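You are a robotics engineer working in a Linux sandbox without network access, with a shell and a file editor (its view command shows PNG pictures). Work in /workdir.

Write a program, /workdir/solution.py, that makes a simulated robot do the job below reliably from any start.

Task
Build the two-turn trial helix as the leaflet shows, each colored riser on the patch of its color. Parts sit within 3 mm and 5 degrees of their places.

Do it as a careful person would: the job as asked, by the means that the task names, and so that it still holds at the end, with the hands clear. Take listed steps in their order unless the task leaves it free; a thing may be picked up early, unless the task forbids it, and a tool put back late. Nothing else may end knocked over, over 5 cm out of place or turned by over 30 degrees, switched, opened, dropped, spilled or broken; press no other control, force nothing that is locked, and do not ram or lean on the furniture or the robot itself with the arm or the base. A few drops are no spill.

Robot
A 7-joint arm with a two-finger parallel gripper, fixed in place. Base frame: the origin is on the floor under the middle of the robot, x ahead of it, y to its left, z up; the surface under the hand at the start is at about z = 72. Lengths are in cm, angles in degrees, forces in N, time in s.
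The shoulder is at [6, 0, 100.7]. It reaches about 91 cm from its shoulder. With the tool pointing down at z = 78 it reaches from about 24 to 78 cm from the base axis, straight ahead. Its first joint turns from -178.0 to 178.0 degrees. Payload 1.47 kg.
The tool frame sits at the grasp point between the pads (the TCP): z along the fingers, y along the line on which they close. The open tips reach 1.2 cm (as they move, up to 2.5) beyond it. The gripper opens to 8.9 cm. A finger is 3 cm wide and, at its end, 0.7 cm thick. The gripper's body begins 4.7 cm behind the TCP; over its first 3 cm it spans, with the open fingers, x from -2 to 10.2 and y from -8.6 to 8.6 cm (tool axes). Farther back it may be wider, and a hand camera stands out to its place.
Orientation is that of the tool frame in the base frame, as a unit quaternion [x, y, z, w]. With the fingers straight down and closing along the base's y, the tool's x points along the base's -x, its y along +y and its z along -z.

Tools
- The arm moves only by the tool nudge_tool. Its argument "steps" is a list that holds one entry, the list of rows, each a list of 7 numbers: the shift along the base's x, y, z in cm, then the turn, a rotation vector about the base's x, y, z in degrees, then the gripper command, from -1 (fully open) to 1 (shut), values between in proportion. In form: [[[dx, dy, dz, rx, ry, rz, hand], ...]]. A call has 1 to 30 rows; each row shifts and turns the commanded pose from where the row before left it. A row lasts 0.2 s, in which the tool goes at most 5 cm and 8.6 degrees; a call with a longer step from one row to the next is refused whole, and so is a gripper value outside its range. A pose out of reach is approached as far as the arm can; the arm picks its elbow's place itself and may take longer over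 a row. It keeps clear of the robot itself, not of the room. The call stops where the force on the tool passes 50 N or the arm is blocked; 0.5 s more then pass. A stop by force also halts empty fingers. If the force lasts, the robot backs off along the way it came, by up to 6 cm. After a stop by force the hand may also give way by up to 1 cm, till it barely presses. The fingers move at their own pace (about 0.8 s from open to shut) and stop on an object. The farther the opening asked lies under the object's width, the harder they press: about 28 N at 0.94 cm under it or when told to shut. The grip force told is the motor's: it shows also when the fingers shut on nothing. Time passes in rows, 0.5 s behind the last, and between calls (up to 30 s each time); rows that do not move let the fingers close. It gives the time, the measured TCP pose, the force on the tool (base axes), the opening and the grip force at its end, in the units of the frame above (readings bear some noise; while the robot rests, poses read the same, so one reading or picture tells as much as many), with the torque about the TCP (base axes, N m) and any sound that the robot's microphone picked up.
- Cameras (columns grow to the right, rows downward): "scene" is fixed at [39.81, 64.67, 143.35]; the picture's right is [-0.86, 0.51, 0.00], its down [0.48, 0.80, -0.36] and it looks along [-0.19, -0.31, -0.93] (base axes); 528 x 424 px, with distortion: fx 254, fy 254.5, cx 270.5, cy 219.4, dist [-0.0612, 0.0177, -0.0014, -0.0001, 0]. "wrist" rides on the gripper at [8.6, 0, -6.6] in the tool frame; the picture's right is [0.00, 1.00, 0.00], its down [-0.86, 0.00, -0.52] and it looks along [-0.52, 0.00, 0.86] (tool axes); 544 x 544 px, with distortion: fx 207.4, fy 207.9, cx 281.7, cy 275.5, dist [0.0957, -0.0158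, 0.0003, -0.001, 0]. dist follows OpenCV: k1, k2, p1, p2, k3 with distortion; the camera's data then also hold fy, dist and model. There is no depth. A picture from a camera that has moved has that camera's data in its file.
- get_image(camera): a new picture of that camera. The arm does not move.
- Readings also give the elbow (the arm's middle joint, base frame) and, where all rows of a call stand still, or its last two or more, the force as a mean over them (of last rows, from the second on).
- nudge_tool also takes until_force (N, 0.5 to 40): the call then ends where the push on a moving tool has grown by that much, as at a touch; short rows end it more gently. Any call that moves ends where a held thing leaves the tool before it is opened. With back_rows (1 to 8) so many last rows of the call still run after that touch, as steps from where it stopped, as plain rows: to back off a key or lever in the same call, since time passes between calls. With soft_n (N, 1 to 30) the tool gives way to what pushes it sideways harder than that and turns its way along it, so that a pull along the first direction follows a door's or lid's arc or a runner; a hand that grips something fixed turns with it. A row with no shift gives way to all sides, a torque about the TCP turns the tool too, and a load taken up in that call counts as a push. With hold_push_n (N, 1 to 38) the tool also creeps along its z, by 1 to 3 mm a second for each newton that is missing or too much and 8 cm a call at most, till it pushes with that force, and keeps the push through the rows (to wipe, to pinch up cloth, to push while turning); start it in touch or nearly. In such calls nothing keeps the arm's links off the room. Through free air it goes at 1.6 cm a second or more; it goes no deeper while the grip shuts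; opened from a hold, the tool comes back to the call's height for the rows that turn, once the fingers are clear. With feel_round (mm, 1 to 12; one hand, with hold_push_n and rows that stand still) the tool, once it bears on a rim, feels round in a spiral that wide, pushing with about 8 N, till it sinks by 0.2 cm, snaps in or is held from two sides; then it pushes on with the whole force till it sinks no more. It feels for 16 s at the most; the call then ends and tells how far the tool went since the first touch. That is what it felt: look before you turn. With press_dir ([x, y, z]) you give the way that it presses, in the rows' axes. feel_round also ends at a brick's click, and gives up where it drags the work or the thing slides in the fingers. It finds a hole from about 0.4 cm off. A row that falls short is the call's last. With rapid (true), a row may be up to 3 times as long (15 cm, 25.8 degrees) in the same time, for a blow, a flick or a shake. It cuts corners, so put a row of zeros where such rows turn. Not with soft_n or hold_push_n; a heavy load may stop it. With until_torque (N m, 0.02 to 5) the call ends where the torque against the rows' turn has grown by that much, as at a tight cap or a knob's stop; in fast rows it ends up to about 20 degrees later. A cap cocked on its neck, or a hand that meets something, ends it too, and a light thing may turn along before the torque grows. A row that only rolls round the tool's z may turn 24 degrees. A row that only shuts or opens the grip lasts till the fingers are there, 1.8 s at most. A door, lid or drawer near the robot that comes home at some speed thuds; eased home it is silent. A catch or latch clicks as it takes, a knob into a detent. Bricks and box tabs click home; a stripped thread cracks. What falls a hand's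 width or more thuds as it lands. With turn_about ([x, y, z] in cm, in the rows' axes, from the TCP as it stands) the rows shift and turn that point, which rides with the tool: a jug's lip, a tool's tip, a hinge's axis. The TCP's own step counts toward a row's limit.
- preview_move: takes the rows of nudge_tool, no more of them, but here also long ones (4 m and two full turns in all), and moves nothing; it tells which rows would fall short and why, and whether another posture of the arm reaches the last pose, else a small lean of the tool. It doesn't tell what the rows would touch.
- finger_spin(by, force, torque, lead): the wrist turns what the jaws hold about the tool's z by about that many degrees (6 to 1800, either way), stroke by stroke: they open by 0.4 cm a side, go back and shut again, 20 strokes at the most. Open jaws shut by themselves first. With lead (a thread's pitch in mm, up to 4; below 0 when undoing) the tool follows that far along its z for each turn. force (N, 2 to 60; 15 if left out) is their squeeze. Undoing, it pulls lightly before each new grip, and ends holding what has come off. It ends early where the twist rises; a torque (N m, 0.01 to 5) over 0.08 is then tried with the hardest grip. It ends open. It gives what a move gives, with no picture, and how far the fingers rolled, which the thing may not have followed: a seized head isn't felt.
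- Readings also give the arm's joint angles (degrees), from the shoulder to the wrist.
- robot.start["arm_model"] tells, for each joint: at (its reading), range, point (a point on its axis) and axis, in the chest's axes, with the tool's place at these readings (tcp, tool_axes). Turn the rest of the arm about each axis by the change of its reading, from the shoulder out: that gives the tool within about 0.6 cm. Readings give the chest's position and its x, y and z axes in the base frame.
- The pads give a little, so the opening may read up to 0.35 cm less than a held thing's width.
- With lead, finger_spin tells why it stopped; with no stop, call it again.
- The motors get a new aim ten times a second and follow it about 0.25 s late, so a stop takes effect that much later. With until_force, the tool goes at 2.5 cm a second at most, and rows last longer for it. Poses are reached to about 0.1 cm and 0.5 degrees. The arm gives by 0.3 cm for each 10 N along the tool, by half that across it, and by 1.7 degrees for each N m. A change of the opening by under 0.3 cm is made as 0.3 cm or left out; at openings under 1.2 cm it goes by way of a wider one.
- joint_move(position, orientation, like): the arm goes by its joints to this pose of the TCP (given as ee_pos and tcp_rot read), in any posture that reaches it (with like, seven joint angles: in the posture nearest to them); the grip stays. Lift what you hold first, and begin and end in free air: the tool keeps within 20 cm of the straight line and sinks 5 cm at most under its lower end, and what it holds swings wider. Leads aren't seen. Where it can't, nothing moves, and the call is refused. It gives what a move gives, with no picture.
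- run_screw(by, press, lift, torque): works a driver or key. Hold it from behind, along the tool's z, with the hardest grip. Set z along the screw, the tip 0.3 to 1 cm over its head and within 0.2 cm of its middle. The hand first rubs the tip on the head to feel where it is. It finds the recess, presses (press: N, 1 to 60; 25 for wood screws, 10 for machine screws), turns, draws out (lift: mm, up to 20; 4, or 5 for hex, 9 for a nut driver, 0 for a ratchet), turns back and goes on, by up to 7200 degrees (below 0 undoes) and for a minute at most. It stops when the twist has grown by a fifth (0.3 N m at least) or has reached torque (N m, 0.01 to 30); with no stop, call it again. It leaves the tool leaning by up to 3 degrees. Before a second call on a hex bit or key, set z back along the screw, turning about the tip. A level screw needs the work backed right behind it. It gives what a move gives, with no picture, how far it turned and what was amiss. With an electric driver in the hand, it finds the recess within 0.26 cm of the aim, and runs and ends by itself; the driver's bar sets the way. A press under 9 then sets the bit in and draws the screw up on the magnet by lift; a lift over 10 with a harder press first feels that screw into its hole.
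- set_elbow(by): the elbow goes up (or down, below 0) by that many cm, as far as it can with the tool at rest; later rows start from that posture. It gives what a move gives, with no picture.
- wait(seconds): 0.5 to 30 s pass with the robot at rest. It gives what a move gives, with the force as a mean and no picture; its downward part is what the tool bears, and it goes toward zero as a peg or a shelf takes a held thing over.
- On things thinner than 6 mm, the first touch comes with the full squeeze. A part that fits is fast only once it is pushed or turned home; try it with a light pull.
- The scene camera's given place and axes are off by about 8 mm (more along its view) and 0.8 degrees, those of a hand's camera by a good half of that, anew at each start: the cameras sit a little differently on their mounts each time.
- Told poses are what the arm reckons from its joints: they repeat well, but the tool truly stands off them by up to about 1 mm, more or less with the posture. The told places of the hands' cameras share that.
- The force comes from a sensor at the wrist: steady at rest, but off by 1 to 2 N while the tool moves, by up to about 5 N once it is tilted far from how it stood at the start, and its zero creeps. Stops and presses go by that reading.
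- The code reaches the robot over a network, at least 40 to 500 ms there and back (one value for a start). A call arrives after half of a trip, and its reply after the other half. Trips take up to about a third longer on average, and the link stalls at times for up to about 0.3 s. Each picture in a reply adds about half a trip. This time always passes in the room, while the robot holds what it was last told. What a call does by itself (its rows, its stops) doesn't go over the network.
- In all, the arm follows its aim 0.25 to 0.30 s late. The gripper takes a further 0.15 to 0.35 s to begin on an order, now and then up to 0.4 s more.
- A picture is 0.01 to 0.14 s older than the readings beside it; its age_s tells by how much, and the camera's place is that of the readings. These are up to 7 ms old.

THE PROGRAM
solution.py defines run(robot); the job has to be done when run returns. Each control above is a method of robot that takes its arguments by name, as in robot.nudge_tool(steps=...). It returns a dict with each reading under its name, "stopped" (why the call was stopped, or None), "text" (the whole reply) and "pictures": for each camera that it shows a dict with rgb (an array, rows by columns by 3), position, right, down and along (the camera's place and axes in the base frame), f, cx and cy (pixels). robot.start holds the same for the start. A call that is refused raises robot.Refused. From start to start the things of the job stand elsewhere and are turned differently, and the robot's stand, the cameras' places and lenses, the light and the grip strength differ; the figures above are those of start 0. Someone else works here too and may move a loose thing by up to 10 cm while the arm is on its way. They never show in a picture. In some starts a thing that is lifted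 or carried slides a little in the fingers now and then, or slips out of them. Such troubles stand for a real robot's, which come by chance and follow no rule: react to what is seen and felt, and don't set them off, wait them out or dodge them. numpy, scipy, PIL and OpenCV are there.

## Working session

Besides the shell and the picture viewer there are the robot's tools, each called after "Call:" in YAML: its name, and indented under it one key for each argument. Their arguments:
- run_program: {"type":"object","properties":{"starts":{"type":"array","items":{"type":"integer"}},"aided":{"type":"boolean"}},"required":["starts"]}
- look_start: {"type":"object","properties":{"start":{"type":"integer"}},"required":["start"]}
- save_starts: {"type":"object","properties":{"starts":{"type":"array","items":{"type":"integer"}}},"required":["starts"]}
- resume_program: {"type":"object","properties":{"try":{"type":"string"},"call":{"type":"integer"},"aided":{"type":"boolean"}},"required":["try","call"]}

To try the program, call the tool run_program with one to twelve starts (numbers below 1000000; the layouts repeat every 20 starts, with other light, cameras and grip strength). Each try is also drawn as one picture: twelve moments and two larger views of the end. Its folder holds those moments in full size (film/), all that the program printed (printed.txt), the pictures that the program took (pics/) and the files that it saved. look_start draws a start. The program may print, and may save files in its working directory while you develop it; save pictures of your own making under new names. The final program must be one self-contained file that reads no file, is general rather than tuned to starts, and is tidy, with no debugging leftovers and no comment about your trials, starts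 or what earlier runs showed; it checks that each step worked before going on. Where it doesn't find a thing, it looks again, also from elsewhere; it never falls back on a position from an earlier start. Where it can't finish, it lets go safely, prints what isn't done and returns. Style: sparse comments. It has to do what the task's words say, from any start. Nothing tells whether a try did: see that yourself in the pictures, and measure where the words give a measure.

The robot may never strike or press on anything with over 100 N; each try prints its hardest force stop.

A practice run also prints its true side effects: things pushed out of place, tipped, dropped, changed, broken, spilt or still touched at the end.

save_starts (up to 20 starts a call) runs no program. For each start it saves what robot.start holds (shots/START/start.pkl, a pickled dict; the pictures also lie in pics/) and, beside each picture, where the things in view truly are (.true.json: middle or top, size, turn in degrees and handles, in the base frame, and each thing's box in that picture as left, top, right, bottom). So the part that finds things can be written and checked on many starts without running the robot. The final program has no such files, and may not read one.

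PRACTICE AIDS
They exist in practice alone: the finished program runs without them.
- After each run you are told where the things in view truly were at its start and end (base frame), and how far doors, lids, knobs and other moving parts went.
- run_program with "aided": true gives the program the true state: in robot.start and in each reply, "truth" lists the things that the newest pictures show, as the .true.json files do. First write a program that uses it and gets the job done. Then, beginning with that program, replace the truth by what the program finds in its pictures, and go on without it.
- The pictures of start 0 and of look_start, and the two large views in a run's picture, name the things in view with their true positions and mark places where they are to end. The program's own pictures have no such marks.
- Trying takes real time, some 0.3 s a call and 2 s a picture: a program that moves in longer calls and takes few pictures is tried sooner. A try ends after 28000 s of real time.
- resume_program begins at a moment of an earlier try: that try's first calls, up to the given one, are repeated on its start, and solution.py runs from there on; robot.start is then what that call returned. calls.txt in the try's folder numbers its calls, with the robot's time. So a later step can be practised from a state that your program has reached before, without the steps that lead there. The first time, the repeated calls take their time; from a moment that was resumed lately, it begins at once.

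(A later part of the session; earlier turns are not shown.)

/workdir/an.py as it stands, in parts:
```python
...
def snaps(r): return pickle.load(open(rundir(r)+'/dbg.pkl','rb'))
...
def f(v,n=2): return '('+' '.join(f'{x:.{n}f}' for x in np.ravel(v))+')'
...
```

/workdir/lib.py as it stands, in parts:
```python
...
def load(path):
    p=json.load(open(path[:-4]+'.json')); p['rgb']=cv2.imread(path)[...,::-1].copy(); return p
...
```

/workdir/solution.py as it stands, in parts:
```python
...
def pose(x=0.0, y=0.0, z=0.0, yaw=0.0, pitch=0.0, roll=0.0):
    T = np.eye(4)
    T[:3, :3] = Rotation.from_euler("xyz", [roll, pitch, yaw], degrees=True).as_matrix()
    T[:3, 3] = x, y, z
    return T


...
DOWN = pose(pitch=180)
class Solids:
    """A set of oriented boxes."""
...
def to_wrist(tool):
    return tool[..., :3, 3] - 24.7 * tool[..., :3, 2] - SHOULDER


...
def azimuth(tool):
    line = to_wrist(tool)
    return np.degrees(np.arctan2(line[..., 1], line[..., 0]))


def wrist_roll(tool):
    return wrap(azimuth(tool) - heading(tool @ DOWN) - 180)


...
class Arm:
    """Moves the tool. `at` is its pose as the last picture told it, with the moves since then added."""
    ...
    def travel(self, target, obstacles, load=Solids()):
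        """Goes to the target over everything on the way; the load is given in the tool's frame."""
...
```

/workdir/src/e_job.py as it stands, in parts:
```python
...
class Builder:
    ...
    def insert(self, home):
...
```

```bash
cd /workdir && cat src/e_job.py dbg.py dev.py an.py
```

```text
# ---------------------------------------------------------------- what is on the table

FOUND, GONE = 0.5, 0.36


class Part:
    """A part that has been seen; `home` is its place in the board's frame once it is built in."""

    def __init__(self, shape, at):
        self.shape, self.at, self.home = shape, at, None

    @property
    def solids(self):
        return self.shape.solids.moved(self.at)

    @property
    def middle(self):
        return carry(self.at, (0, 0, self.shape.top))


class Bench:
    """Keeps track of the board, the racks and the parts."""

    def __init__(self, arm):
        self.arm, self.board, self.parts, self.slots = arm, None, [], []
        self.table = pose(z=TABLE_Z)

    def loose(self, shape=None):
        return [p for p in self.parts if p.home is None and shape in (None, p.shape)]

    def built(self):
        return [p for p in self.parts if p.home is not None]

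    def missing(self, shape):
        return sum(s is shape for s, _ in STEPS) - sum(p.shape is shape for p in self.parts)

    def solids(self, *without):
        return Solids.join([p.solids for p in self.parts if p not in without])

    def obstacles(self, *without):
        table = Solids.box((-150, 150), (-150, 150), (-3, 0)).moved(self.table)
        board = Solids() if self.board is None else BOARD.solids.moved(self.board)
        return Solids.join([table, board, self.solids(*without), *[RACK_SLOT.moved(T) for T in self.slots]])

    def look_down(self, x, y, turn=0.0, height=19.0, tilt=8.0):
        """A picture with the camera over a point of the table's frame."""
        self.arm.asked = FULL_OPENING
        tool = self.table @ pose(x, y, height, turn + 180) @ DOWN @ pose(pitch=tilt) @ pose(x=-8.6)
        self.arm.travel(within_reach(tool, 30), self.obstacles())
        return self.arm.look()

    def set_table(self, board):
        """The table's frame: under the board's middle, x along the board's edge that leads away from the robot."""
        away = np.degrees(np.arctan2(board[1, 3], board[0, 3]))
        yaw = away + (heading(board) - away) % 90 - 45
        self.table = pose(*board[:2, 3], board[2, 3] - BOARD_THICKNESS, yaw)

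    def find_board(self, views):
        """Finds the board, and from it how the wrist camera truly sits."""
        level = TABLE_Z + BOARD_THICKNESS
        for turn in (-50, 50, 0, None):
            frame = pose(*self.arm.at[:2, 3], level)
            for rough in itertools.islice(propose(BOARD, views, frame, (60, 60)), 1):
                self.set_table(rough)
                near = [self.look_down(2, 0, -90, 14, 0), self.look_down(0, 0, 90, 14, 25),
                        self.look_down(4, 0, 0, 12, 15), self.look_down(6, 4, 0, 20, -10)]
                for guess in itertools.islice(propose(BOARD, near, pose(*rough[:3, 3]), (12, 12)), 1):
                    if self.calibrate(guess, near):
                        return near
            if turn is not None:
                self.table = pose(z=TABLE_Z, yaw=azimuth(self.arm.at) + turn)
                views = [*views, self.look_down(50, 0, height=29)]
        raise Setback("the baseboard was not found")

    def calibrate(self, guess, views):
        def place(x, view):
            return view.camera @ inv(twist(x[6:])) @ inv(view.camera) @ guess @ twist(x[:6])

        spread = (1, 1, 0.5, 0.3, 0.3, 3, 0.5, 0.5, 0.5, 0.7, 0.7, 0.7)
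        x, score, _ = fit(BOARD.edges, views, place, spread, lambda T, view: self.solids(), 0, (14, 10, 7))
        if score < FOUND:
            return False
        self.board = levelled(guess @ twist(x[:6]))
        self.set_table(self.board)
        self.arm.mount_error = self.arm.mount_error @ twist(x[6:])
        for view in views:
            view.camera = view.camera @ twist(x[6:])
        return True

    def discover(self, views, centre, extent):
        """Adds the missing parts that the views show around a point of the table's frame."""
        for shape in [*RISERS, ARCH, ARC, BUMPER, FEEDER]:
            if not self.missing(shape):
                continue
            rest = 1.1 if shape is ARC else BOARD_THICKNESS if shape in RISERS else 0.4
            guesses = propose(shape, views, self.table @ pose(*centre, rest), extent)
            fresh = (guess for guess in guesses if not self.taken(shape, guess))
            for guess in itertools.islice(fresh, self.missing(shape) + 12):
                near = best_views(views, carry(guess, (0, 0, shape.top)), 4)
                found = settle(shape, guess, near, self.solids().near(guess[:3, 3], 15)) if near else None
                if found and found.score > FOUND and found.count > 70 and not self.taken(shape, found.at):
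                    self.parts.append(Part(shape, found.at))
                if not self.missing(shape):
                    break

    def taken(self, shape, at):
        return self.solids().clearance(carry(at, [(0, 0, shape.top - 0.25)])) < 0.4

    def survey(self):
        spots = [(-9, y) for y in (0, -20, -40)] + [(11, y) for y in (-38, -19, 0, 19, 38)] + [(-9, 40), (-9, 20)]
        views = [self.look_down(*spot) for spot in spots]
        self.discover(views, (-2, 0), (28, 58))
        arcs = [levelled(p.at) for p in self.loose(ARC)]
        for A, B in itertools.permutations(arcs, 2):
            x, y, _ = (inv(A) @ B)[:3, 3]
            if abs(y) < 1 and abs(abs(x) - RACK_PITCH) < 1 and all(gap(A, slot) > 3 for slot in self.slots):
                self.slots.append(raised(A, self.table[2, 3] + 1.2 - A[2, 3]))

    def search(self, point):
        """Looks for the missing parts around a point."""
        x, y, _ = carry(inv(self.table), point)
        views = [self.look_down(x + dx, y + dy) for dx, dy in ((-5, -8), (6, 0), (-5, 8))]
        self.discover(views, (x, y), (16, 16))

    def review(self, view, held=None):
        """Forgets the loose parts that the view doesn't show in their places, and gives them."""
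        gone = []
        for part in self.loose():
            if part is not held and np.linalg.norm(part.middle - view.camera[:3, 3]) < 27:
                found = track(part.shape, part.at, [view], self.solids(part), (0.15, 0.15, 0.05, 0.7, 0.7, 1.5), 8)
                if found.count > 0.3 * len(part.shape.edges):
                    if found.score < GONE:
                        gone.append(part)
                    elif found.score > 0.7 and np.linalg.norm(part.middle - view.camera[:3, 3]) < 21:
                        part.at = found.at
        self.parts = [p for p in self.parts if p not in gone]
        return gone

    def align(self, views, point):
        """Fits the board with what is built on it, by the edges around a point."""
        members = [Part(BOARD, self.board), *self.built()]
        edges = np.concatenate([moved_edges(p.at, p.shape.edges) for p in members])
        edges = edges[np.linalg.norm(edges[:, :2] - point[:2], axis=1) < 22]
        pivot, blockers = pose(*point), self.solids().grown(-0.03)

        def place(x, view=None):
            return pivot @ twist(x) @ inv(pivot)

        x, score, count = fit(edges, views, place, (0.2, 0.2, 0.1, 0.03, 0.03, 0.5), lambda T, view: blockers, 12)
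        if score > GONE:
            self.shift(levelled(place(x) @ self.board) @ inv(self.board))
        return score > GONE

    def shift(self, motion):
        self.board = motion @ self.board
        for part in self.built():
            part.at = motion @ part.at


# ---------------------------------------------------------------- building

class Builder:
    def __init__(self, robot):
        self.arm = Arm(robot)
        self.bench = Bench(self.arm)
        self.held, self.hold, self.in_hand = None, None, None

    def prepare(self, pictures):
        views = [View(pictures["scene"], camera_pose(pictures["scene"])), self.arm.view_of(pictures["wrist"])]
        self.bench.find_board(views)
        self.bench.survey()

    def select(self, number):
        """The loose part that suits a step best; arcs are shared out so that the far ones stay reachable."""
        bench = self.bench
        shape, home = STEPS[number]
        if not bench.loose(shape):
            bench.survey()
        parts = bench.loose(shape)
        if not parts:
            raise Setback(f"no loose {shape.name} was found")
        plans = [choose_hold(shape, p.at, bench.board @ home, bench.obstacles(p)) for p in parts]
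        costs = [plan[0] if plan else 100.0 for plan in plans]
        if shape is ARC:
            later = [bench.board @ place for s, place in STEPS[number + 1:] if s is ARC]
            table = [costs] + [[min(hold_costs(ARC, p.at, goal).min(), 50) for p in parts] for goal in later]
            return parts[linear_sum_assignment(np.array(table[:len(parts)]))[1][0]]
        return parts[int(np.argmin(costs))]

    def inspect(self, part, goal):
        """Looks at a part from over its hold until that hold stands; gives the hold and the turn at the goal."""
        arm, bench = self.arm, self.bench
        view = None
        for _ in range(5):
            plan = choose_hold(part.shape, part.at, goal, bench.obstacles(part))
            if plan is None:
                raise Setback(f"there is no way to hold the {part.shape.name}")
            over = within_reach(raised(part.at @ plan[1].tool, 6))
            if view and close(over, arm.at, 3.5, 25):
                return plan[1:]
            arm.asked = FULL_OPENING
            arm.travel(over, bench.obstacles())
            view = arm.look()
            found = settle(part.shape, part.at, [view], bench.solids(part))
            if found.score < FOUND:
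                bench.parts.remove(part)
                bench.search(part.middle)
                raise Setback(f"the {part.shape.name} is no longer in its place")
            part.at = found.at
            for other in [p for p in bench.review(view, part) if gap(p.at, part.at) < 24][:2]:
                bench.search(other.middle)
        raise Setback(f"the {part.shape.name} could not be seen well")

    def pick(self, part, hold):
        arm = self.arm
        tool = part.at @ hold.tool
        arm.asked = opening = crowding(tool, hold.width, self.bench.obstacles())[1]
        arm.move(within_reach(raised(tool, 5)))
        arm.move(raised(tool, 3))
        if not arm.feel(tool, 0.3, 4):
            if gap(arm.at, tool) > 0.55:
                arm.move(raised(arm.at, 5))
                raise Setback(f"the fingers met something at the {part.shape.name}")
            arm.move(raised(arm.at, 0.15))
        arm.grip(max(0.0, hold.width - 1.3))
        if abs(arm.opening + 0.1 - hold.width) > 0.45:
            arm.grip(opening)
            arm.move(raised(arm.at, 5))
            raise Setback(f"the fingers missed the {part.shape.name}")
        self.held, self.hold, self.in_hand = part, hold, inv(arm.at) @ part.at
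        arm.move(raised(arm.at, 2.5))

    def holding(self):
        return self.held is not None and self.arm.opening > self.hold.width - 0.7

    def see_held(self):
        """A picture in which the held part is measured anew."""
        part, view = self.held, self.arm.look()
        found = track_in_hand(part.shape, view.tool @ self.in_hand, view)
        if not self.holding() or found.score < GONE:
            raise Setback(f"the {part.shape.name} is not in the fingers as it should be")
        part.at, self.in_hand = found.at, inv(view.tool) @ found.at
        return view

    def seat_of(self, shape, home, views):
        """Where a part's holes meet the pins that are to take them, as these truly stand."""
        bench = self.bench
        holes = carry(home, shape.holes)
        pins = carry(bench.board, holes)
        stands = [p for p in bench.built() if p.shape is ARCH or p.shape in RISERS]
        for hole, pin in zip(holes, pins):
            if hole[2] > 0.1:
                stand = min(stands, key=lambda p: np.linalg.norm(carry(p.home, (0, 0, p.shape.top)) - hole))
                found = track(stand.shape, stand.at, views, bench.solids(stand), (0.04, 0.04, 0.01, 0.1, 0.1, 0.5))
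                at = found.at if found.score > FOUND else stand.at
                pin[:2] = carry(at @ inv(stand.home), hole)[:2]
        seat = bench.board @ home
        if len(pins) == 2:
            (ax, ay), (bx, by) = np.diff(carry(seat, shape.holes), axis=0)[0, :2], np.diff(pins, axis=0)[0, :2]
            seat = seat @ pose(yaw=np.degrees(np.arctan2(ax * by - ay * bx, ax * bx + ay * by)))
        return pose(*(pins - carry(seat, shape.holes)).mean(0)) @ seat

    def hover(self, home, height):
        """Brings the held part to a height over its pins and looks until it is in line; gives its seat."""
        arm, part = self.arm, self.held
        for _ in range(4):
            view = self.see_held()
            if not self.bench.align([view], (self.bench.board @ home)[:3, 3]):
                raise Setback("the baseboard is not where it was")
            seat = self.seat_of(part.shape, home, [view])
            above = raised(seat, height)
            off = carry(above, part.shape.holes) - carry(part.at, part.shape.holes)
            if np.abs(off[:, :2]).max() < 0.25 and np.abs(off[:, 2]).max() < 0.3 and lean(part.at) < 3:
                return seat
            level = raised(above, max(0.0, -off[:, 2].max()))
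            tool = above @ inv(self.in_hand)
            arm.glide(straight(arm.at, level @ inv(self.in_hand)) + straight(level @ inv(self.in_hand), tool))
        raise Setback(f"the {part.shape.name} could not be brought in line")

    def insert(self, home):
        arm, bench, part = self.arm, self.bench, self.held
        shape = part.shape
        start = raised(bench.board @ home, shape.pin + 2.5) @ inv(self.in_hand)
        arm.travel(start, bench.obstacles(part), shape.solids.moved(self.in_hand))
        for x, y in ((0, 0), (0, 0), (0.12, 0), (-0.12, 0), (0, 0.12), (0, -0.12), (0.15, 0.15), (-0.15, -0.15)):
            seat = self.hover(home, shape.pin + 0.45)
            tool = seat @ pose(x, y) @ inv(self.in_hand)
            arm.move(raised(tool, shape.pin + 0.3))
            arm.feel(raised(tool, -0.2), 0.1, 5)
            if not self.holding() or arm.at[2, 3] - tool[2, 3] < 0.35:
                return seat
            arm.move(raised(arm.at, tool[2, 3] + shape.pin + 0.45 - arm.at[2, 3]))
        raise Setback(f"the {shape.name} does not go onto its pins")

    def release(self):
        self.arm.grip(crowding(self.arm.at, self.hold.width, self.bench.obstacles(self.held))[1])
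        self.held.at = self.arm.at @ self.in_hand
        self.held = None
        self.arm.move(within_reach(raised(self.arm.at, 6)))

    def confirm(self, part, home, seat):
        """Checks in a picture that the part sits in its place, and counts it as built."""
        bench = self.bench
        self.arm.grip(FULL_OPENING)
        view = self.arm.look()
        part.at, before = seat, bench.board
        bench.align([view], seat[:3, 3])
        part.at = bench.board @ inv(before) @ seat
        found = track(part.shape, part.at, [view], bench.solids(part), (0.2, 0.2, 0.2, 1, 1, 2), 12)
        off = inv(bench.board @ home) @ found.at
        if found.score < FOUND or np.linalg.norm(off[:3, 3]) > 0.3 or max(lean(off), abs(heading(off))) > 4.5:
            part.at = found.at
            raise Setback(f"the {part.shape.name} does not sit in its place")
        part.at, part.home = raised(levelled(found.at), -off[2, 3]), home

    def build(self, number):
        part, home = self.select(number), STEPS[number][1]
        hold, turn = self.inspect(part, self.bench.board @ home)
        self.pick(part, hold)
        seat = self.insert(home @ turn)
        self.release()
        self.confirm(part, home @ turn, seat)


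def run(robot):
    builder = Builder(robot)
    builder.prepare(robot.start["pictures"])
    for number in range(len(STEPS)):
        for _ in range(3):
            try:
                builder.build(number)
                break
            except Setback as setback:
                print(f"step {number + 1}: {setback}")
                if builder.held:
                    return
        else:
            return


# ================= dev only
import pickle as _pk, time as _tm, traceback as _tb
_LOG=[]; _SN=[]; _ST={'calls':0,'t':0,'t0':_tm.time()}
def _log(*a): _LOG.append(f"[{_ST['calls']:3d} {_ST['t']:5.0f}s] "+' '.join(str(x) for x in a))
def _f(v,n=2): return '('+' '.join(f'{x:.{n}f}' for x in np.ravel(v))+')'
def _d(A,B):
    D=inv(A)@B; return _f(D[:3,3])+_f(Rotation.from_matrix(D[:3,:3]).as_rotvec(degrees=True),1)
class _Spy:
    def __init__(s,r): s.r=r; s.start=r.start; s.Refused=r.Refused
    def nudge_tool(s,**k):
        r=s.r.nudge_tool(**k); _ST['calls']+=1; _ST['t']=r.get('time',0)
        if r['stopped'] or 'until_force' in k or 'heard' in r['text'] or 'sound' in r['text']:
            _log('   nudge',len(k['steps'][0]),'F',_f(r['ft_force'],1),'w',r['grip_width'],'z',r['ee_pos'][2],(r['stopped'] or '')[:110],r.get('sound',''))
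        _SN.append(('nudge',_ST['calls'],k,{a:b for a,b in r.items() if a!='pictures'}))
        return r
    def get_image(s,**k):
        r=s.r.get_image(**k); _ST['calls']+=1
        b=_ST['b']
        _SN.append(('look',_ST['calls'],dict(cam=k['camera'],truth=r.get('truth'),board=b.bench.board,table=b.bench.table,slots=list(b.bench.slots),parts=[(p.shape.name,p.at,p.home,p is b.held) for p in b.bench.parts],in_hand=b.in_hand,mount=b.arm.mount,err=b.arm.mount_error,opening=b.arm.opening)))
        return r
    def __getattr__(s,n):
        f=getattr(s.r,n)
        def g(**k):
            r=f(**k); _ST['calls']+=1; _log('   ',n,r['text'][:200].replace('\n',' ')); return r
        return g
def _wrap(owner,name,after=None,before=None):
    f=getattr(owner,name) if not isinstance(owner,dict) else owner[name]
    def g(*a,**k):
        c=before(*a,**k) if before else None
        try: r=f(*a,**k)
        except Setback as e:
            if not hasattr(e,'seen'): e.seen=1; _log('!!!',name,e)
            raise
        if after: after(r,c,*a,**k)
        return r
    if isinstance(owner,dict): owner[name]=g
    else: setattr(owner,name,g)
_G=globals()
_wrap(Builder,'__init__',lambda r,c,s,*a:_ST.update(b=s))
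_wrap(Builder,'build',None,lambda s,n:_log('=== step',n,STEPS[n][0].name))
_wrap(Bench,'calibrate',lambda r,c,s,*a:_log('calibrate',r,_d(np.eye(4),s.arm.mount_error),'board',_f(s.board[:3,3]) if r else ''))
_wrap(Bench,'discover',lambda r,c,s,*a:_log('discover: missing',[x.name for x in dict(STEPS) if s.missing(x)]))
_wrap(Bench,'review',lambda r,c,s,*a:r and _log('  review gone',[(p.shape.name,_f(p.at[:3,3],1)) for p in r]))
_wrap(Bench,'align',lambda r,c,s,v,p:_log('  align',r,_f(carry(s.board@inv(c),p)-p),'%.2f'%(wrap(heading(s.board)-heading(c)))),lambda s,*a:s.board)
def _insp(r,c,s,part,goal):
    h=r[0]; _log('  inspect moved',_d(c,part.at),'lean %.1f'%lean(part.at),'at',_f(part.at[:3,3],1),'hold %.1f'%h.cost,_f(carry(h.tool,(0,0,tip_reach(h.width))),1),'tilt %.0f'%lean(h.tool@DOWN),'w',h.width)
_wrap(Builder,'inspect',_insp,lambda s,part,goal:part.at)
_wrap(Builder,'pick',lambda r,c,s,*a:_log('  picked w',s.arm.opening))
_wrap(_G,'track_in_hand',lambda r,c,shape,g,v:_log('  in hand %.2f/%d'%(r.score,r.count),_d(g,r.at)))
_wrap(Builder,'seat_of',lambda r,c,s,shape,home,v:_log('  seat vs nominal',_d(s.bench.board@home,r),'| part vs seat',_d(r,s.held.at) if s.held else ''))
_wrap(Builder,'insert',lambda r,c,s,home:_log('  inserted',_d(r,s.arm.at@s.in_hand)))
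def _conf(r,c,s,part,home,seat): _log('  confirm',_d(s.bench.board@home,_ST['last'].at),'%.2f/%d'%(_ST['last'].score,_ST['last'].count))
_wrap(_G,'track',lambda r,c,*a,**k:_ST.update(last=r))
_wrap(Builder,'confirm',_conf)
for _n in ('hover','see_held','select','release'): _wrap(Builder,_n)
_run=run
def run(robot):
    try: _run(_Spy(robot))
    except Exception: _log(_tb.format_exc()); print(_tb.format_exc()[-600:])
    finally:
        _log('real',round(_tm.time()-_ST['t0']),'cpu',round(_tm.process_time()))
        open('dbg.txt','w').write('\n'.join(_LOG)+'\n'); _pk.dump(_SN,open('dbg.pkl','wb'))
import sys,glob,pickle,time,json
src=''.join(open(f).read() for f in sorted(glob.glob('/workdir/src/[a-z]_*.py')))
exec(src)
from lib import sheet
MOUNT0=pose(8.65,0,-6.645,yaw=90,roll=-31.16)
def mkview(p,cal=np.eye(4)):
    T=camera_pose(p); return View(p,T@cal,T@inv(MOUNT0),p['grip_width'])
def draw(view,items,blockers=Solids(),s=2,crop=None):
    im=cv2.resize(view.rgb.astype(np.uint8),None,fx=s,fy=s,interpolation=cv2.INTER_CUBIC)
    for shape,T,*c in items:
        e=moved_edges(T,shape.edges); e=e[view.visible(e,Solids.join([blockers,Solids() if shape is ARC else shape.solids.grown(-.02).moved(T)]))]
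        for u in (view.project(e[:,:3])+.5)*s-.5: cv2.circle(im,(int(round(u[0]*16)),int(round(u[1]*16))),14,c[0] if c else (0,255,255),-1,cv2.LINE_AA,4)
    if crop is not None:
        u=(view.project(np.array(crop[0]))*s).astype(int); h=crop[1]*s; im=cv2.copyMakeBorder(im,h,h,h,h,0)[max(0,u[1]):u[1]+2*h,max(0,u[0]):u[0]+2*h]
    return im
def survey(n): return pickle.load(open(glob.glob(f'/workdir/runs/00[45]_start{n}/log.pkl')[0],'rb'))
from dev import *
from lib import load
import os
def rundir(r): return glob.glob(f'/workdir/runs/{r}*')[0]
def snaps(r): return pickle.load(open(rundir(r)+'/dbg.pkl','rb'))
def pic(r,c,S=None):
    S=S or snaps(r); k=[x[1] for x in S if x[0]=='look'].index(c)
    fs=sorted((f for f in glob.glob(rundir(r)+'/pics/*.png') if '/000_' not in f),key=lambda f:int(os.path.basename(f).split('_')[0]))
    return load(fs[k])
SH={s.name:s for s,_ in STEPS}
def viewat(r,c,S=None):
    S=S or snaps(r); s=[x for x in S if x[0]=='look' and x[1]==c][0][2]; p=pic(r,c,S); T=camera_pose(p)
    return View(p,T@s['err'],T@inv(s['mount']),s['opening']),s
def f(v,n=2): return '('+' '.join(f'{x:.{n}f}' for x in np.ravel(v))+')'
def dd(A,B):
    D=inv(A)@B; return f(D[:3,3])+f(Rotation.from_matrix(D[:3,:3]).as_rotvec(degrees=True),1)
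```

Call:
run_program:
  starts: [0]
  aided: true

```text
start 0: the program ran to its end; ended at 266 s after 125 calls; force stops 0; side effects: none; picture: runs/008_start0/film.png
truly, at the start (base frame, cm): helix baseboard middle [42.8, 31.0, 72.8], turned -45.0 degrees; red riser middle [34.7, 39.1, 74.3], turned 45.0 degrees; yellow riser middle [34.7, 22.9, 74.8], turned -45.0 degrees; green riser middle [51.4, 39.4, 75.4], turned -45.0 degrees; blue riser middle [50.9, 22.8, 75.9], turned 45.0 degrees; arch riser middle [6.0, 48.1, 75.5], turned 50.0 degrees; arch riser middle [12.5, 42.6, 75.5], turned 50.0 degrees; arch riser middle [48.7, 5.0, 75.5], turned 39.0 degrees; arch riser middle [55.9, 0.7, 75.5], turned 45.0 degrees; arch riser middle [60.8, -9.6, 75.2], turned -166.0 degrees; roadbed arc middle [17.9, 48.9, 74.2], turned -40.0 degrees; roadbed arc middle [61.7, 6.6, 74.2], turned -45.0 degrees; roadbed arc middle [21.8, 53.5, 74.2], turned -40.0 degrees; roadbed arc middle [66.0, 10.9, 74.2], turned -45.0 degrees; roadbed arc middle [25.8, 58.2, 74.2], turned -40.0 degrees; roadbed arc middle [70.3, 15.2, 74.2], turned -45.0 degrees
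truly, at the end (base frame, cm): helix baseboard middle [42.8, 31.0, 72.8], turned -45.0 degrees; red riser middle [30.8, 31.0, 74.3], turned 0.0 degrees; yellow riser middle [42.8, 19.0, 74.8], turned 90.0 degrees; green riser middle [54.9, 30.9, 75.4], turned 0.0 degrees; blue riser middle [42.9, 43.0, 75.9], turned 90.0 degrees; arch riser middle [6.0, 48.1, 75.5], turned 50.0 degrees; arch riser middle [12.5, 42.6, 75.5], turned 50.0 degrees; arch riser middle [48.7, 5.0, 75.5], turned 39.0 degrees; arch riser middle [55.9, 0.7, 75.5], turned 45.0 degrees; arch riser middle [60.8, -9.6, 75.2], turned -166.0 degrees; roadbed arc middle [17.9, 48.9, 74.2], turned -40.0 degrees; roadbed arc middle [61.7, 6.6, 74.2], turned -45.0 degrees; roadbed arc middle [21.8, 53.5, 74.2], turned -40.0 degrees; roadbed arc middle [66.0, 10.9, 74.2], turned -45.0 degrees; roadbed arc middle [25.8, 58.2, 74.2], turned -40.0 degrees; roadbed arc middle [70.3, 15.2, 74.2], turned -45.0 degrees
step 5: the arm did not get to its aim
step 5: the arm did not get to its aim
step 5: the arm did not get to its aim
```

```bash
cd /workdir && cat runs/008_start0/dbg.txt | cut -c1-260; tail -12 runs/008_start0/calls.txt | cut -c1-300
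```

```text
[ 10    33s] calibrate True (-0.12 -0.27 0.37)(-0.1 0.0 0.3) board (42.78 31.14 72.98)
[ 30    67s] discover: missing []
[ 30    67s] === step 0 red riser
[ 32    92s]   inspect moved (-0.06 0.06 -0.15)(-1.6 0.1 0.1) lean 0.2 at (34.6 39.3 72.9) hold 0.6 (-0.0 0.0 0.5) tilt 0 w 4.0
[ 35    98s]    nudge 11 F (0.3 -0.2 0.0) w 5.08 z 75.88  
[ 37   101s]   picked w 4.0
[ 39   105s]   in hand 0.91/52 (-0.02 0.04 -0.08)(0.1 0.3 -0.4)
[ 39   105s]   align True (0.01 -0.06 -0.00) 0.01
[ 39   105s]   seat vs nominal (0.00 0.00 0.00)(0.0 0.0 -0.0) | part vs seat (-0.09 0.08 3.33)(-0.0 0.4 -0.3)
[ 41   107s]   in hand 0.95/51 (-0.00 0.01 -0.00)(-0.0 -0.0 -0.0)
[ 41   107s]   align True (0.01 0.02 -0.03) 0.02
[ 41   107s]   seat vs nominal (-0.00 0.00 0.00)(0.0 0.0 0.0) | part vs seat (0.07 0.08 1.21)(0.2 -0.2 -0.4)
[ 43   112s]    nudge 13 F (0.2 0.0 0.5) w 4.0 z 75.95 stopped in row 13: the force on the tool changed by as much as was asked; the commanded pose now lies on the r 
[ 43   112s]   inserted (-0.05 -0.03 -0.04)(-0.4 0.1 0.1)
[ 47   117s]   align True (-0.01 0.02 0.02) -0.01
[ 47   117s]   confirm (-0.03 -0.01 -0.02)(-0.0 -0.1 0.2) 0.93/70
[ 47   117s] === step 1 yellow riser
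[ 49   121s]   inspect moved (0.04 0.01 -0.07)(0.1 -0.7 -0.5) lean 0.7 at (34.6 23.1 72.9) hold 0.3 (0.0 0.0 1.2) tilt 0 w 4.0
[ 52   128s]    nudge 11 F (0.2 -0.5 0.2) w 5.08 z 76.54  
[ 54   131s]   picked w 4.0
[ 57   139s]   in hand 0.90/57 (0.04 -0.04 -0.02)(0.0 0.3 -0.3)
[ 57   139s]   align True (0.05 -0.01 -0.01) 0.01
[ 57   139s]   seat vs nominal (-0.00 -0.00 0.00)(0.0 0.0 0.0) | part vs seat (0.07 -0.08 3.31)(-0.2 0.5 -0.0)
[ 59   141s]   in hand 0.95/57 (-0.01 0.00 0.01)(0.0 0.0 -0.0)
[ 59   141s]   align True (0.03 -0.01 0.01) 0.01
[ 59   141s]   seat vs nominal (0.00 -0.00 0.00)(0.0 0.0 -0.0) | part vs seat (0.00 -0.03 1.19)(0.3 0.3 -0.1)
[ 61   146s]    nudge 13 F (0.3 -0.1 0.2) w 4.0 z 76.59 stopped in row 13: the force on the tool changed by as much as was asked; the commanded pose now lies on the r 
[ 61   146s]   inserted (0.04 0.08 -0.02)(0.1 -0.3 -0.1)
[ 65   151s]   align True (0.01 0.02 0.01) -0.01
[ 65   151s]   confirm (0.01 0.01 -0.02)(-0.1 -0.1 -0.1) 0.88/76
[ 65   151s] === step 2 green riser
[ 66   151s]     set_elbow time: 153.4 ee_pos: [42.77, 19.11, 82.55] tcp_rot: [0.709, 0.705, -0.005, 0.004] ft_force: [0.1, -0.1, -0.2] wrist_torque: [0.01, 0.01, 0.0] grip_width: 8.87 finger_force: 0.1 joint angles: [137.6, -9
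[ 68   160s]   inspect moved (-0.00 -0.06 0.01)(0.1 -0.5 -1.5) lean 0.3 at (51.4 39.6 73.0) hold 0.0 (0.0 0.0 1.8) tilt 0 w 4.0
[ 71   166s]    nudge 11 F (0.4 -0.3 0.0) w 5.08 z 77.16  
[ 73   169s]   picked w 4.0
[ 74   169s]     set_elbow time: 170.1 ee_pos: [51.38, 39.54, 79.66] tcp_rot: [0.921, -0.39, -0.002, -0.003] ft_force: [0.1, -0.3, -0.8] wrist_torque: [0.04, 0.02, 0.0] grip_width: 4.0 finger_force: 27.9 joint angles: [175.2, -
[ 76   174s]   in hand 0.95/63 (0.00 -0.04 -0.02)(0.1 0.0 -0.2)
[ 76   174s]   align True (0.01 0.12 0.09) -0.08
[ 76   174s]   seat vs nominal (0.00 0.00 0.00)(0.0 0.0 -0.0) | part vs seat (0.08 0.03 3.24)(-0.2 0.3 -0.2)
[ 78   176s]   in hand 0.93/63 (-0.01 -0.00 0.00)(0.1 0.0 0.0)
[ 78   176s]   align True (-0.00 -0.03 0.03) 0.02
[ 78   176s]   seat vs nominal (0.00 0.00 0.00)(0.0 0.0 0.0) | part vs seat (-0.04 0.02 1.19)(0.4 0.1 -0.1)
[ 80   180s]    nudge 13 F (-0.3 -0.3 0.1) w 4.0 z 77.87 stopped in row 8: the force on the tool changed by as much as was asked; the commanded pose now lies on the ro 
[ 82   182s]   in hand 0.94/63 (-0.00 0.01 0.00)(0.1 0.0 -0.0)
[ 82   182s]   align True (0.04 0.01 0.00) 0.00
[ 82   182s]   seat vs nominal (0.00 0.00 0.00)(0.0 0.0 -0.0) | part vs seat (-0.03 0.00 1.26)(-0.0 0.1 0.4)
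[ 84   187s]    nudge 13 F (0.3 -0.6 1.8) w 4.0 z 77.19  
[ 84   187s]   inserted (0.00 0.00 -0.20)(-0.0 -0.0 -0.0)
[ 88   192s]   align True (-0.05 0.00 -0.02) -0.01
[ 88   192s]   confirm (0.05 -0.01 -0.11)(-0.0 -0.2 -0.0) 0.88/82
[ 88   192s] === step 3 blue riser
[ 89   192s]     set_elbow time: 194.2 ee_pos: [54.96, 30.99, 83.12] tcp_rot: [1.0, -0.004, -0.003, -0.001] ft_force: [0.3, 0.2, 0.0] wrist_torque: [-0.03, 0.05, 0.02] grip_width: 8.87 finger_force: 0.0 joint angles: [174.2, -3
[ 91   197s]   inspect moved (-0.06 0.00 -0.06)(-0.2 0.1 -1.3) lean 0.2 at (50.8 23.0 72.9) hold 0.0 (-0.0 0.0 2.9) tilt 0 w 4.0
[ 94   204s]    nudge 11 F (0.4 0.0 0.1) w 5.08 z 78.2  
[ 96   207s]   picked w 4.0
[ 97   207s]     set_elbow time: 208.3 ee_pos: [50.86, 22.87, 80.77] tcp_rot: [0.925, 0.38, -0.004, 0.0] ft_force: [0.4, -0.1, -0.9] wrist_torque: [-0.02, 0.04, 0.0] grip_width: 4.0 finger_force: 27.7 joint angles: [170.7, -24.
[ 99   212s]   in hand 0.89/66 (0.04 0.02 -0.10)(-0.3 -0.1 -0.3)
[ 99   212s]   align True (-0.18 -0.03 -0.07) -0.00
[ 99   212s]   seat vs nominal (0.00 0.00 0.00)(0.0 0.0 -0.0) | part vs seat (0.08 -0.15 3.26)(-0.3 -0.1 -0.3)
[101   214s]   in hand 0.91/67 (0.01 0.00 0.00)(-0.0 -0.1 -0.1)
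[101   214s]   align True (0.00 -0.01 0.03) 0.01
[101   214s]   seat vs nominal (0.00 0.00 0.00)(0.0 0.0 -0.0) | part vs seat (0.01 -0.04 1.27)(-0.3 -0.2 -0.4)
[103   219s]    nudge 13 F (0.4 -0.9 -0.7) w 4.0 z 79.03 stopped in row 9: the force on the tool changed by as much as was asked; the commanded pose now lies on the ro 
[105   220s]   in hand 0.88/67 (-0.01 0.00 -0.00)(0.0 0.0 0.0)
[105   220s]   align True (0.01 -0.03 0.01) 0.01
[105   220s]   seat vs nominal (0.00 0.00 0.00)(0.0 0.0 -0.0) | part vs seat (0.01 0.05 1.27)(0.4 0.0 0.1)
[107   225s]    nudge 13 F (0.2 -0.8 0.2) w 4.0 z 79.08 stopped in row 9: the force on the tool changed by as much as was asked; the commanded pose now lies on the ro 
[109   226s]   in hand 0.89/67 (0.00 -0.00 0.00)(-0.0 0.0 -0.0)
[109   226s]   align True (-0.01 0.04 -0.02) -0.01
[109   226s]   seat vs nominal (-0.00 0.00 0.00)(0.0 0.0 -0.0) | part vs seat (0.04 -0.09 1.24)(-0.2 -0.1 0.1)
[111   230s]    nudge 13 F (0.4 -0.8 0.2) w 4.0 z 79.17 stopped in row 8: the force on the tool changed by as much as was asked; the commanded pose now lies on the ro 
[113   231s]   in hand 0.87/67 (-0.00 0.00 0.00)(0.0 0.0 -0.0)
[113   231s]   align True (-0.01 -0.02 -0.01) -0.00
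[113   231s]   seat vs nominal (0.00 0.00 0.00)(0.0 0.0 0.0) | part vs seat (0.03 0.04 1.23)(0.0 0.4 0.1)
[115   237s]    nudge 13 F (0.2 -0.5 1.9) w 4.0 z 78.4  
[115   237s]   inserted (-0.12 0.00 -0.20)(0.0 -0.0 0.0)
[119   242s]   align True (0.04 0.00 0.00) 0.02
[119   242s]   confirm (-0.04 -0.01 -0.06)(-0.0 -0.2 0.1) 0.91/86
[119   242s] === step 4 roadbed arc
[120   242s]     set_elbow time: 248.4 ee_pos: [42.88, 42.99, 84.27] tcp_rot: [0.708, 0.707, -0.003, -0.002] ft_force: [0.4, -0.4, 0.3] wrist_torque: [0.06, 0.07, 0.01] grip_width: 8.87 finger_force: 0.1 joint angles: [175.3, -
[121   250s] !!! inspect the arm did not get to its aim
[121   250s] === step 4 roadbed arc
[122   250s]     set_elbow time: 256.6 ee_pos: [41.75, 44.92, 84.28] tcp_rot: [0.683, 0.731, -0.002, -0.002] ft_force: [0.3, -0.2, 0.1] wrist_torque: [0.02, 0.06, 0.01] grip_width: 8.87 finger_force: 0.0 joint angles: [175.4, -
[123   258s] !!! inspect the arm did not get to its aim
[123   258s] === step 4 roadbed arc
[124   258s]     set_elbow time: 264.4 ee_pos: [41.74, 44.93, 84.28] tcp_rot: [0.679, 0.734, -0.003, -0.002] ft_force: [0.3, -0.2, -0.1] wrist_torque: [0.02, 0.06, 0.02] grip_width: 8.87 finger_force: 0.0 joint angles: [175.4, 
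[125   265s] !!! inspect the arm did not get to its aim
[125   265s] real 432 cpu 48
114 233.3 s nudge_tool
115 236.8 s nudge_tool
116 238.4 s nudge_tool
117 240.0 s nudge_tool
118 241.8 s nudge_tool
119 242.1 s get_image
120 248.4 s set_elbow
121 249.9 s nudge_tool
122 256.6 s set_elbow
123 257.7 s nudge_tool
124 264.4 s set_elbow
125 265.4 s nudge_tool
```

```bash
cd /workdir && cat > t_j.py <<'E'
from an import *
import sys
S=snaps(sys.argv[1])
for x in S:
    if x[0]=='nudge' and len(x[2]['steps'][0])>=int(sys.argv[2]):
        r=x[3]; print(x[1],len(x[2]['steps'][0]),f(r['ee_pos'],0),f(r['joint angles'],0),'elb',f(r['elbow'],0),(r['stopped'] or '')[:60])
E
python3 t_j.py 008 6 | grep -v "force on"; python3 - <<'E'
import pickle
d=pickle.load(open('/workdir/shots/0/start.pkl','rb'))
print(d['arm_model'])
E
grep -n set_elbow runs/008_start0/dbg.txt | cut -c1-20; python3 - <<'E'
import sys; sys.path.insert(0,'/workdir')
from an import *
S=snaps('008')
print([x[3]['text'] for x in S if x[0]=='nudge' and x[1]==121][0][:900])
E
```

```text
1 30 (33 38 101) (58 -2 -3 112 0 70 56) elb (8 3 130) 
2 19 (39 37 86) (59 13 -11 120 3 48 91) elb (13 9 128) 
4 30 (49 25 86) (25 17 -4 115 29 58 -122) elb (18 5 127) 
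5 8 (49 24 82) (22 24 -3 111 27 60 -132) elb (21 6 125) 
7 20 (41 26 82) (42 2 -4 148 8 14 -15) elb (11 4 130) 
9 11 (39 31 93) (42 6 1 113 -1 71 -2) elb (12 6 129) 
11 9 (32 20 90) (42 -27 -6 157 -2 43 -6) elb (-0 -6 129) 
13 10 (44 5 90) (32 -17 -27 146 -4 43 -36) elb (4 -4 130) 
15 10 (58 -10 90) (25 16 -41 113 23 52 -73) elb (18 2 128) 
17 10 (71 6 90) (26 39 -32 80 28 62 -56) elb (27 7 121) 
19 10 (58 19 90) (49 18 -33 111 18 48 -37) elb (17 8 127) 
21 8 (44 33 90) (66 7 -26 124 5 42 -7) elb (11 7 129) 
23 10 (31 46 90) (83 11 -21 118 2 44 16) elb (9 10 128) 
25 10 (18 60 90) (93 27 -16 95 3 52 33) elb (6 18 124) 
27 10 (2 47 90) (107 2 -10 127 -8 46 58) elb (5 6 130) 
29 10 (16 33 90) (96 -26 -22 154 -19 45 45) elb (9 -8 129) 
31 13 (35 39 82) (90 19 -38 124 20 42 -5) elb (9 14 127) 
35 11 (35 39 76) (88 28 -34 124 27 36 -10) elb (10 17 124) 
38 14 (31 31 79) (105 9 -52 143 14 32 42) elb (8 9 129) 
48 12 (35 23 83) (96 -10 -58 149 -13 37 94) elb (11 -2 130) 
52 11 (35 23 77) (94 10 -53 150 20 26 68) elb (10 8 129) 
55 30 (43 19 81) (127 -31 -99 137 -44 47 -30) elb (20 -10 125) 
67 28 (51 39 83) (175 -54 -116 91 -52 68 114) elb (32 3 116) 
71 11 (51 39 77) (176 -62 -117 91 -60 66 120) elb (33 3 112) 
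75 16 (55 31 80) (160 -61 -109 97 -62 70 68) elb (33 -4 113) 
84 13 (55 31 77) (162 -64 -112 97 -64 68 68) elb (33 -4 112) 
90 12 (51 23 84) (146 -36 -112 117 -42 56 10) elb (24 -7 123) 
94 11 (51 23 78) (151 -42 -120 117 -48 51 15) elb (27 -6 121) 
98 16 (43 43 82) (175 -59 -108 99 -60 70 -5) elb (32 3 114) 
115 13 (43 43 78) (175 -65 -107 100 -66 71 -3) elb (34 3 112) 
121 13 (42 45 84) (175 -76 -90 95 -75 88 -4) elb (35 3 108) 
123 12 (42 45 84) (175 -74 -92 95 -74 87 -4) elb (34 3 109) 
125 12 (42 45 84) (176 -74 -92 95 -74 87 -4) elb (34 3 109) 
{'at': [89.51, -9.5, 0.31, 119.56, 0.05, 69.96, -90.3], 'range': [[-175.0, 175.0], [-116.0, 118.0], [-175.0, 175.0], [-3.0, 181.0], [-175.0, 175.0], [-95.0, 178.0], [-175.0, 175.0]], 'point': [[6.0, 0.0, 0.0], [6.0, 0.0, 0.0], [5.96, -4.84, 28.9], [5.97, 0.34, 29.76], [6.09, 35.17, 25.3], [6.09, 35.17, 25.3], [6.12, 42.77, 15.6]], 'axis': [[0.0, 0.0, 1.0], [-1.0, 0.0085, 0.0], [-0.0014, -0.1651, 0.9863], [-1.0, 0.0032, -0.0009], [0.0033, 0.9394, -0.3429], [-1.0, 0.0035, 0.0], [0.0, -0.0002, -1.0]], 'slides': [False, False, False, False, False, False, False], 'tcp': [6.12, 42.77, 0.62], 'tool_axes': [[-1.0, -0.0017, 0.0], [-0.0017, 1.0, -0.0002], [0.0, -0.0002, -1.0]]}
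32:[ 66   151s]     
36:[ 74   169s]     
52:[ 89   192s]     
56:[ 97   207s]     
80:[120   242s]     
83:[122   250s]     
86:[124   258s]     
time: 249.9
ee_pos: [41.73, 44.95, 84.3]
tcp_rot: [0.683, 0.731, -0.002, -0.003]
ft_force: [0.3, 0.0, -0.2]
wrist_torque: [0.01, 0.04, 0.01]
grip_width: 8.87
finger_force: 0.1
joint angles: [175.4, -75.5, -90.4, 95.3, -75.2, 88.2, -3.5]
elbow: [34.7, 2.9, 108.01]
out of reach, approached as far as the arm can: row 3 (row 3: joint 1 at its end (1 is at the shoulder); short by 2.2 cm and 4.0 degrees)
joints allow a turn about the tool's z of: [180.0, -170.0]
chest position: [0.01, 0.01, 100.7]
chest axes: [[1.0, 0.0, 0.0], [0.0, 1.0, 0.0], [0.0, 0.0, 1.0]]
```

```bash
cd /workdir && cat > exp_j.py <<'E'

def run(robot):
    arm=Arm(robot); arm.lift_elbow=lambda:None
    last={}
    n0=arm.note
    def note(r): last.update(r); n0(r)
    arm.note=note
    def show(t): print(t,last['time'],np.round(last['ee_pos'],1),np.round(last['joint angles']),np.round(last['elbow']))
    def go(x,y,z,yaw): arm.travel(pose(x,y,z,yaw)@DOWN,Solids()); show('go')
    def like():
        q=last['joint angles']; w=to_wrist(arm.at)
        q2=86-np.degrees(np.arctan2(w[2],np.hypot(*w[:2])))-q[3]/2
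        return [float(v) for v in (azimuth(arm.at),q2,0,q[3],0,180-q2-q[3],wrist_roll(arm.at))]
    def jm():
        r=robot.joint_move(position=list(last['ee_pos']),orientation=list(last['tcp_rot']),like=like()); note(r); show('jm'); print(r['stopped'],r['text'][-330:].replace('\n','|')[:150])
    seq=[(33,38,90,180),(32,20,90,225),(44,5,90,225),(58,-10,90,225),(71,6,90,225),(44,33,90,225),(16,33,90,225),(35,39,90,225)]
    for p in seq: go(*p)
    note(robot.set_elbow(by=30)); show('elbow')
    for p in seq[1:]: go(*p)
    jm()
    for p in [(31,31,90,180),(35,23,90,135),(43,19,90,270),(51,39,90,135)]: go(*p)
    jm()
    for p in seq[1:]+[(31,31,90,180),(35,23,90,135),(43,19,90,270),(51,39,90,135)]: go(*p)
    jm()
    for p in [(35,23,90,135),(43,19,90,300),(51,39,90,100),(31,10,90,320),(66,20,90,60),(10,36,90,180),(60,-20,90,300)]: go(*p); jm()
E
cat src/[a-z]_*.py exp_j.py > solution.py
```

```text
(no output)
```

Call:
run_program:
  starts: [0]
  aided: true

```text
start 0: the program ran to its end; ended at 178 s after 53 calls; force stops 0; side effects: none; picture: runs/009_start0/film.png
truly, at the start (base frame, cm): helix baseboard middle [42.8, 31.0, 72.8], turned -45.0 degrees; red riser middle [34.7, 39.1, 74.3], turned 45.0 degrees; yellow riser middle [34.7, 22.9, 74.8], turned -45.0 degrees; green riser middle [51.4, 39.4, 75.4], turned -45.0 degrees; blue riser middle [50.9, 22.8, 75.9], turned 45.0 degrees; arch riser middle [6.0, 48.1, 75.5], turned 50.0 degrees; arch riser middle [12.5, 42.6, 75.5], turned 50.0 degrees; arch riser middle [48.7, 5.0, 75.5], turned 39.0 degrees; arch riser middle [55.9, 0.7, 75.5], turned 45.0 degrees; arch riser middle [60.8, -9.6, 75.2], turned -166.0 degrees; roadbed arc middle [17.9, 48.9, 74.2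], turned -40.0 degrees; roadbed arc middle [61.7, 6.6, 74.2], turned -45.0 degrees; roadbed arc middle [21.8, 53.5, 74.2], turned -40.0 degrees; roadbed arc middle [66.0, 10.9, 74.2], turned -45.0 degrees; roadbed arc middle [25.8, 58.2, 74.2], turned -40.0 degrees; roadbed arc middle [70.3, 15.2, 74.2], turned -45.0 degrees
truly, at the end (base frame, cm): helix baseboard middle [42.8, 31.0, 72.8], turned -45.0 degrees; red riser middle [34.7, 39.1, 74.3], turned 45.0 degrees; yellow riser middle [34.7, 22.9, 74.8], turned -45.0 degrees; green riser middle [51.4, 39.4, 75.4], turned -45.0 degrees; blue riser middle [50.9, 22.8, 75.9], turned 45.0 degrees; arch riser middle [6.0, 48.1, 75.5], turned 50.0 degrees; arch riser middle [12.5, 42.6, 75.5], turned 50.0 degrees; arch riser middle [48.7, 5.0, 75.5], turned 39.0 degrees; arch riser middle [55.9, 0.7, 75.5], turned 45.0 degrees; arch riser middle [60.8, -9.6, 75.2], turned -166.0 degrees; roadbed arc middle [17.9, 48.9, 74.2], turned -40.0 degrees; roadbed arc middle [61.7, 6.6, 74.2], turned -45.0 degrees; roadbed arc middle [21.8, 53.5, 74.2], turned -40.0 degrees; roadbed arc middle [66.0, 10.9, 74.2], turned -45.0 degrees; roadbed arc middle [25.8, 58.2, 74.2], turned -40.0 degrees; roadbed arc middle [70.3, 15.2, 74.2], turned -45.0 degrees
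90.  19.  64.  74.] [ 16.  17. 123.]
jm 111.5 [51.  39.  89.9] [41. 28.  0. 91.  0. 61. 86.] [ 20.  12. 124.]
None .0, 89.94]|tcp_rot: [0.925, -0.381, -0.001, -0.001]|ft_force: [0.1, -0.2, 0.1]|wrist_torque: [0.03, 0.02, 0.01]|grip_width: 8.87|finger_force: 0.0|joi
go 114.5 [35. 23. 90.] [ 39. -14.  -0. 143.   0.  51.  83.] [  4.  -1. 130.]
jm 115.6 [35.  23.1 90. ] [ 39. -14.  -0. 143.   0.  51.  83.] [  5.  -1. 130.]
None 8, 89.96]|tcp_rot: [0.925, -0.381, -0.002, 0.001]|ft_force: [0.2, -0.1, 0.2]|wrist_torque: [0.02, 0.03, 0.0]|grip_width: 8.87|finger_force: 0.1|joint 
go 123.9 [43.  18.9 90. ] [ 45.  -5. -18. 134.  -2.  51. -91.] [  9.   0. 130.]
jm 125.3 [43.  18.9 90. ] [ 33.  -5.  -6. 134.  -1.  51. -92.] [  9.   1. 130.]
None .89, 90.04]|tcp_rot: [0.501, 0.866, -0.003, -0.002]|ft_force: [0.0, -0.4, 0.2]|wrist_torque: [0.05, 0.0, 0.0]|grip_width: 8.87|finger_force: 0.0|joint
go 135.0 [51.1 39.  90. ] [ 52.  28. -14.  91.   8.  62. 116.] [ 18.  14. 124.]
jm 136.3 [51.1 39.  90. ] [ 41.  28.  -0.  91.   0.  61. 121.] [ 20.  12. 124.]
None  38.98, 90.0]|tcp_rot: [0.766, -0.643, 0.0, 0.0]|ft_force: [0.2, -0.2, -0.1]|wrist_torque: [0.02, 0.04, 0.01]|grip_width: 8.87|finger_force: 0.1|joint
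go 146.3 [31. 10. 90.] [  35.  -38.  -13.  161.  -10.   57. -110.] [ -5.  -9. 127.]
jm 147.6 [31.  10.  90.1] [  23.  -37.   -1.  161.   -1.   56. -118.] [ -6.  -5. 127.]
None 90.06]|tcp_rot: [0.342, 0.94, 0.001, -0.001]|ft_force: [0.1, -0.2, -0.1]|wrist_torque: [0.02, 0.03, 0.01]|grip_width: 8.87|finger_force: 0.0|joint ang
go 159.6 [66.  19.9 89.9] [ 20.  35.  -2.  79.   1.  66. 138.] [ 26.   7. 122.]
jm 160.6 [66.  19.9 90. ] [ 20.  35.  -2.  79.   1.  66. 138.] [ 26.   7. 122.]
None  19.94, 89.97]|tcp_rot: [-0.501, 0.866, 0.0, -0.001]|ft_force: [0.4, -0.2, 0.0]|wrist_torque: [0.02, 0.07, 0.01]|grip_width: 8.87|finger_force: 0.0|jo
go 166.4 [ 9.9 36.1 90. ] [ 53. -18.  30. 145.  11.  51.  75.] [  1.  -2. 130.]
jm 168.0 [ 9.9 36.1 90. ] [ 81. -16.   3. 145.   1.  51.  83.] [  5.  -3. 130.]
None 1, 36.06, 89.96]|tcp_rot: [1.0, 0.0, 0.002, -0.001]|ft_force: [0.4, -0.2, 0.1]|wrist_torque: [0.02, 0.05, 0.01]|grip_width: 8.87|finger_force: 0.1|joi
go 174.6 [ 60. -20.  90.] [ 107.  -49. -107.   94.  -48.   75. -111.] [ 18. -21. 119.]
jm 178.4 [ 60. -20.  90.] [ -21.   24.    1.   97.   -1.   60. -140.] [ 22.  -6. 125.]
None  89.97]|tcp_rot: [0.5, 0.866, -0.002, 0.0]|ft_force: [0.4, -0.1, 0.0]|wrist_torque: [0.0, 0.05, 0.01]|grip_width: 8.87|finger_force: 0.2|joint angles:
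```

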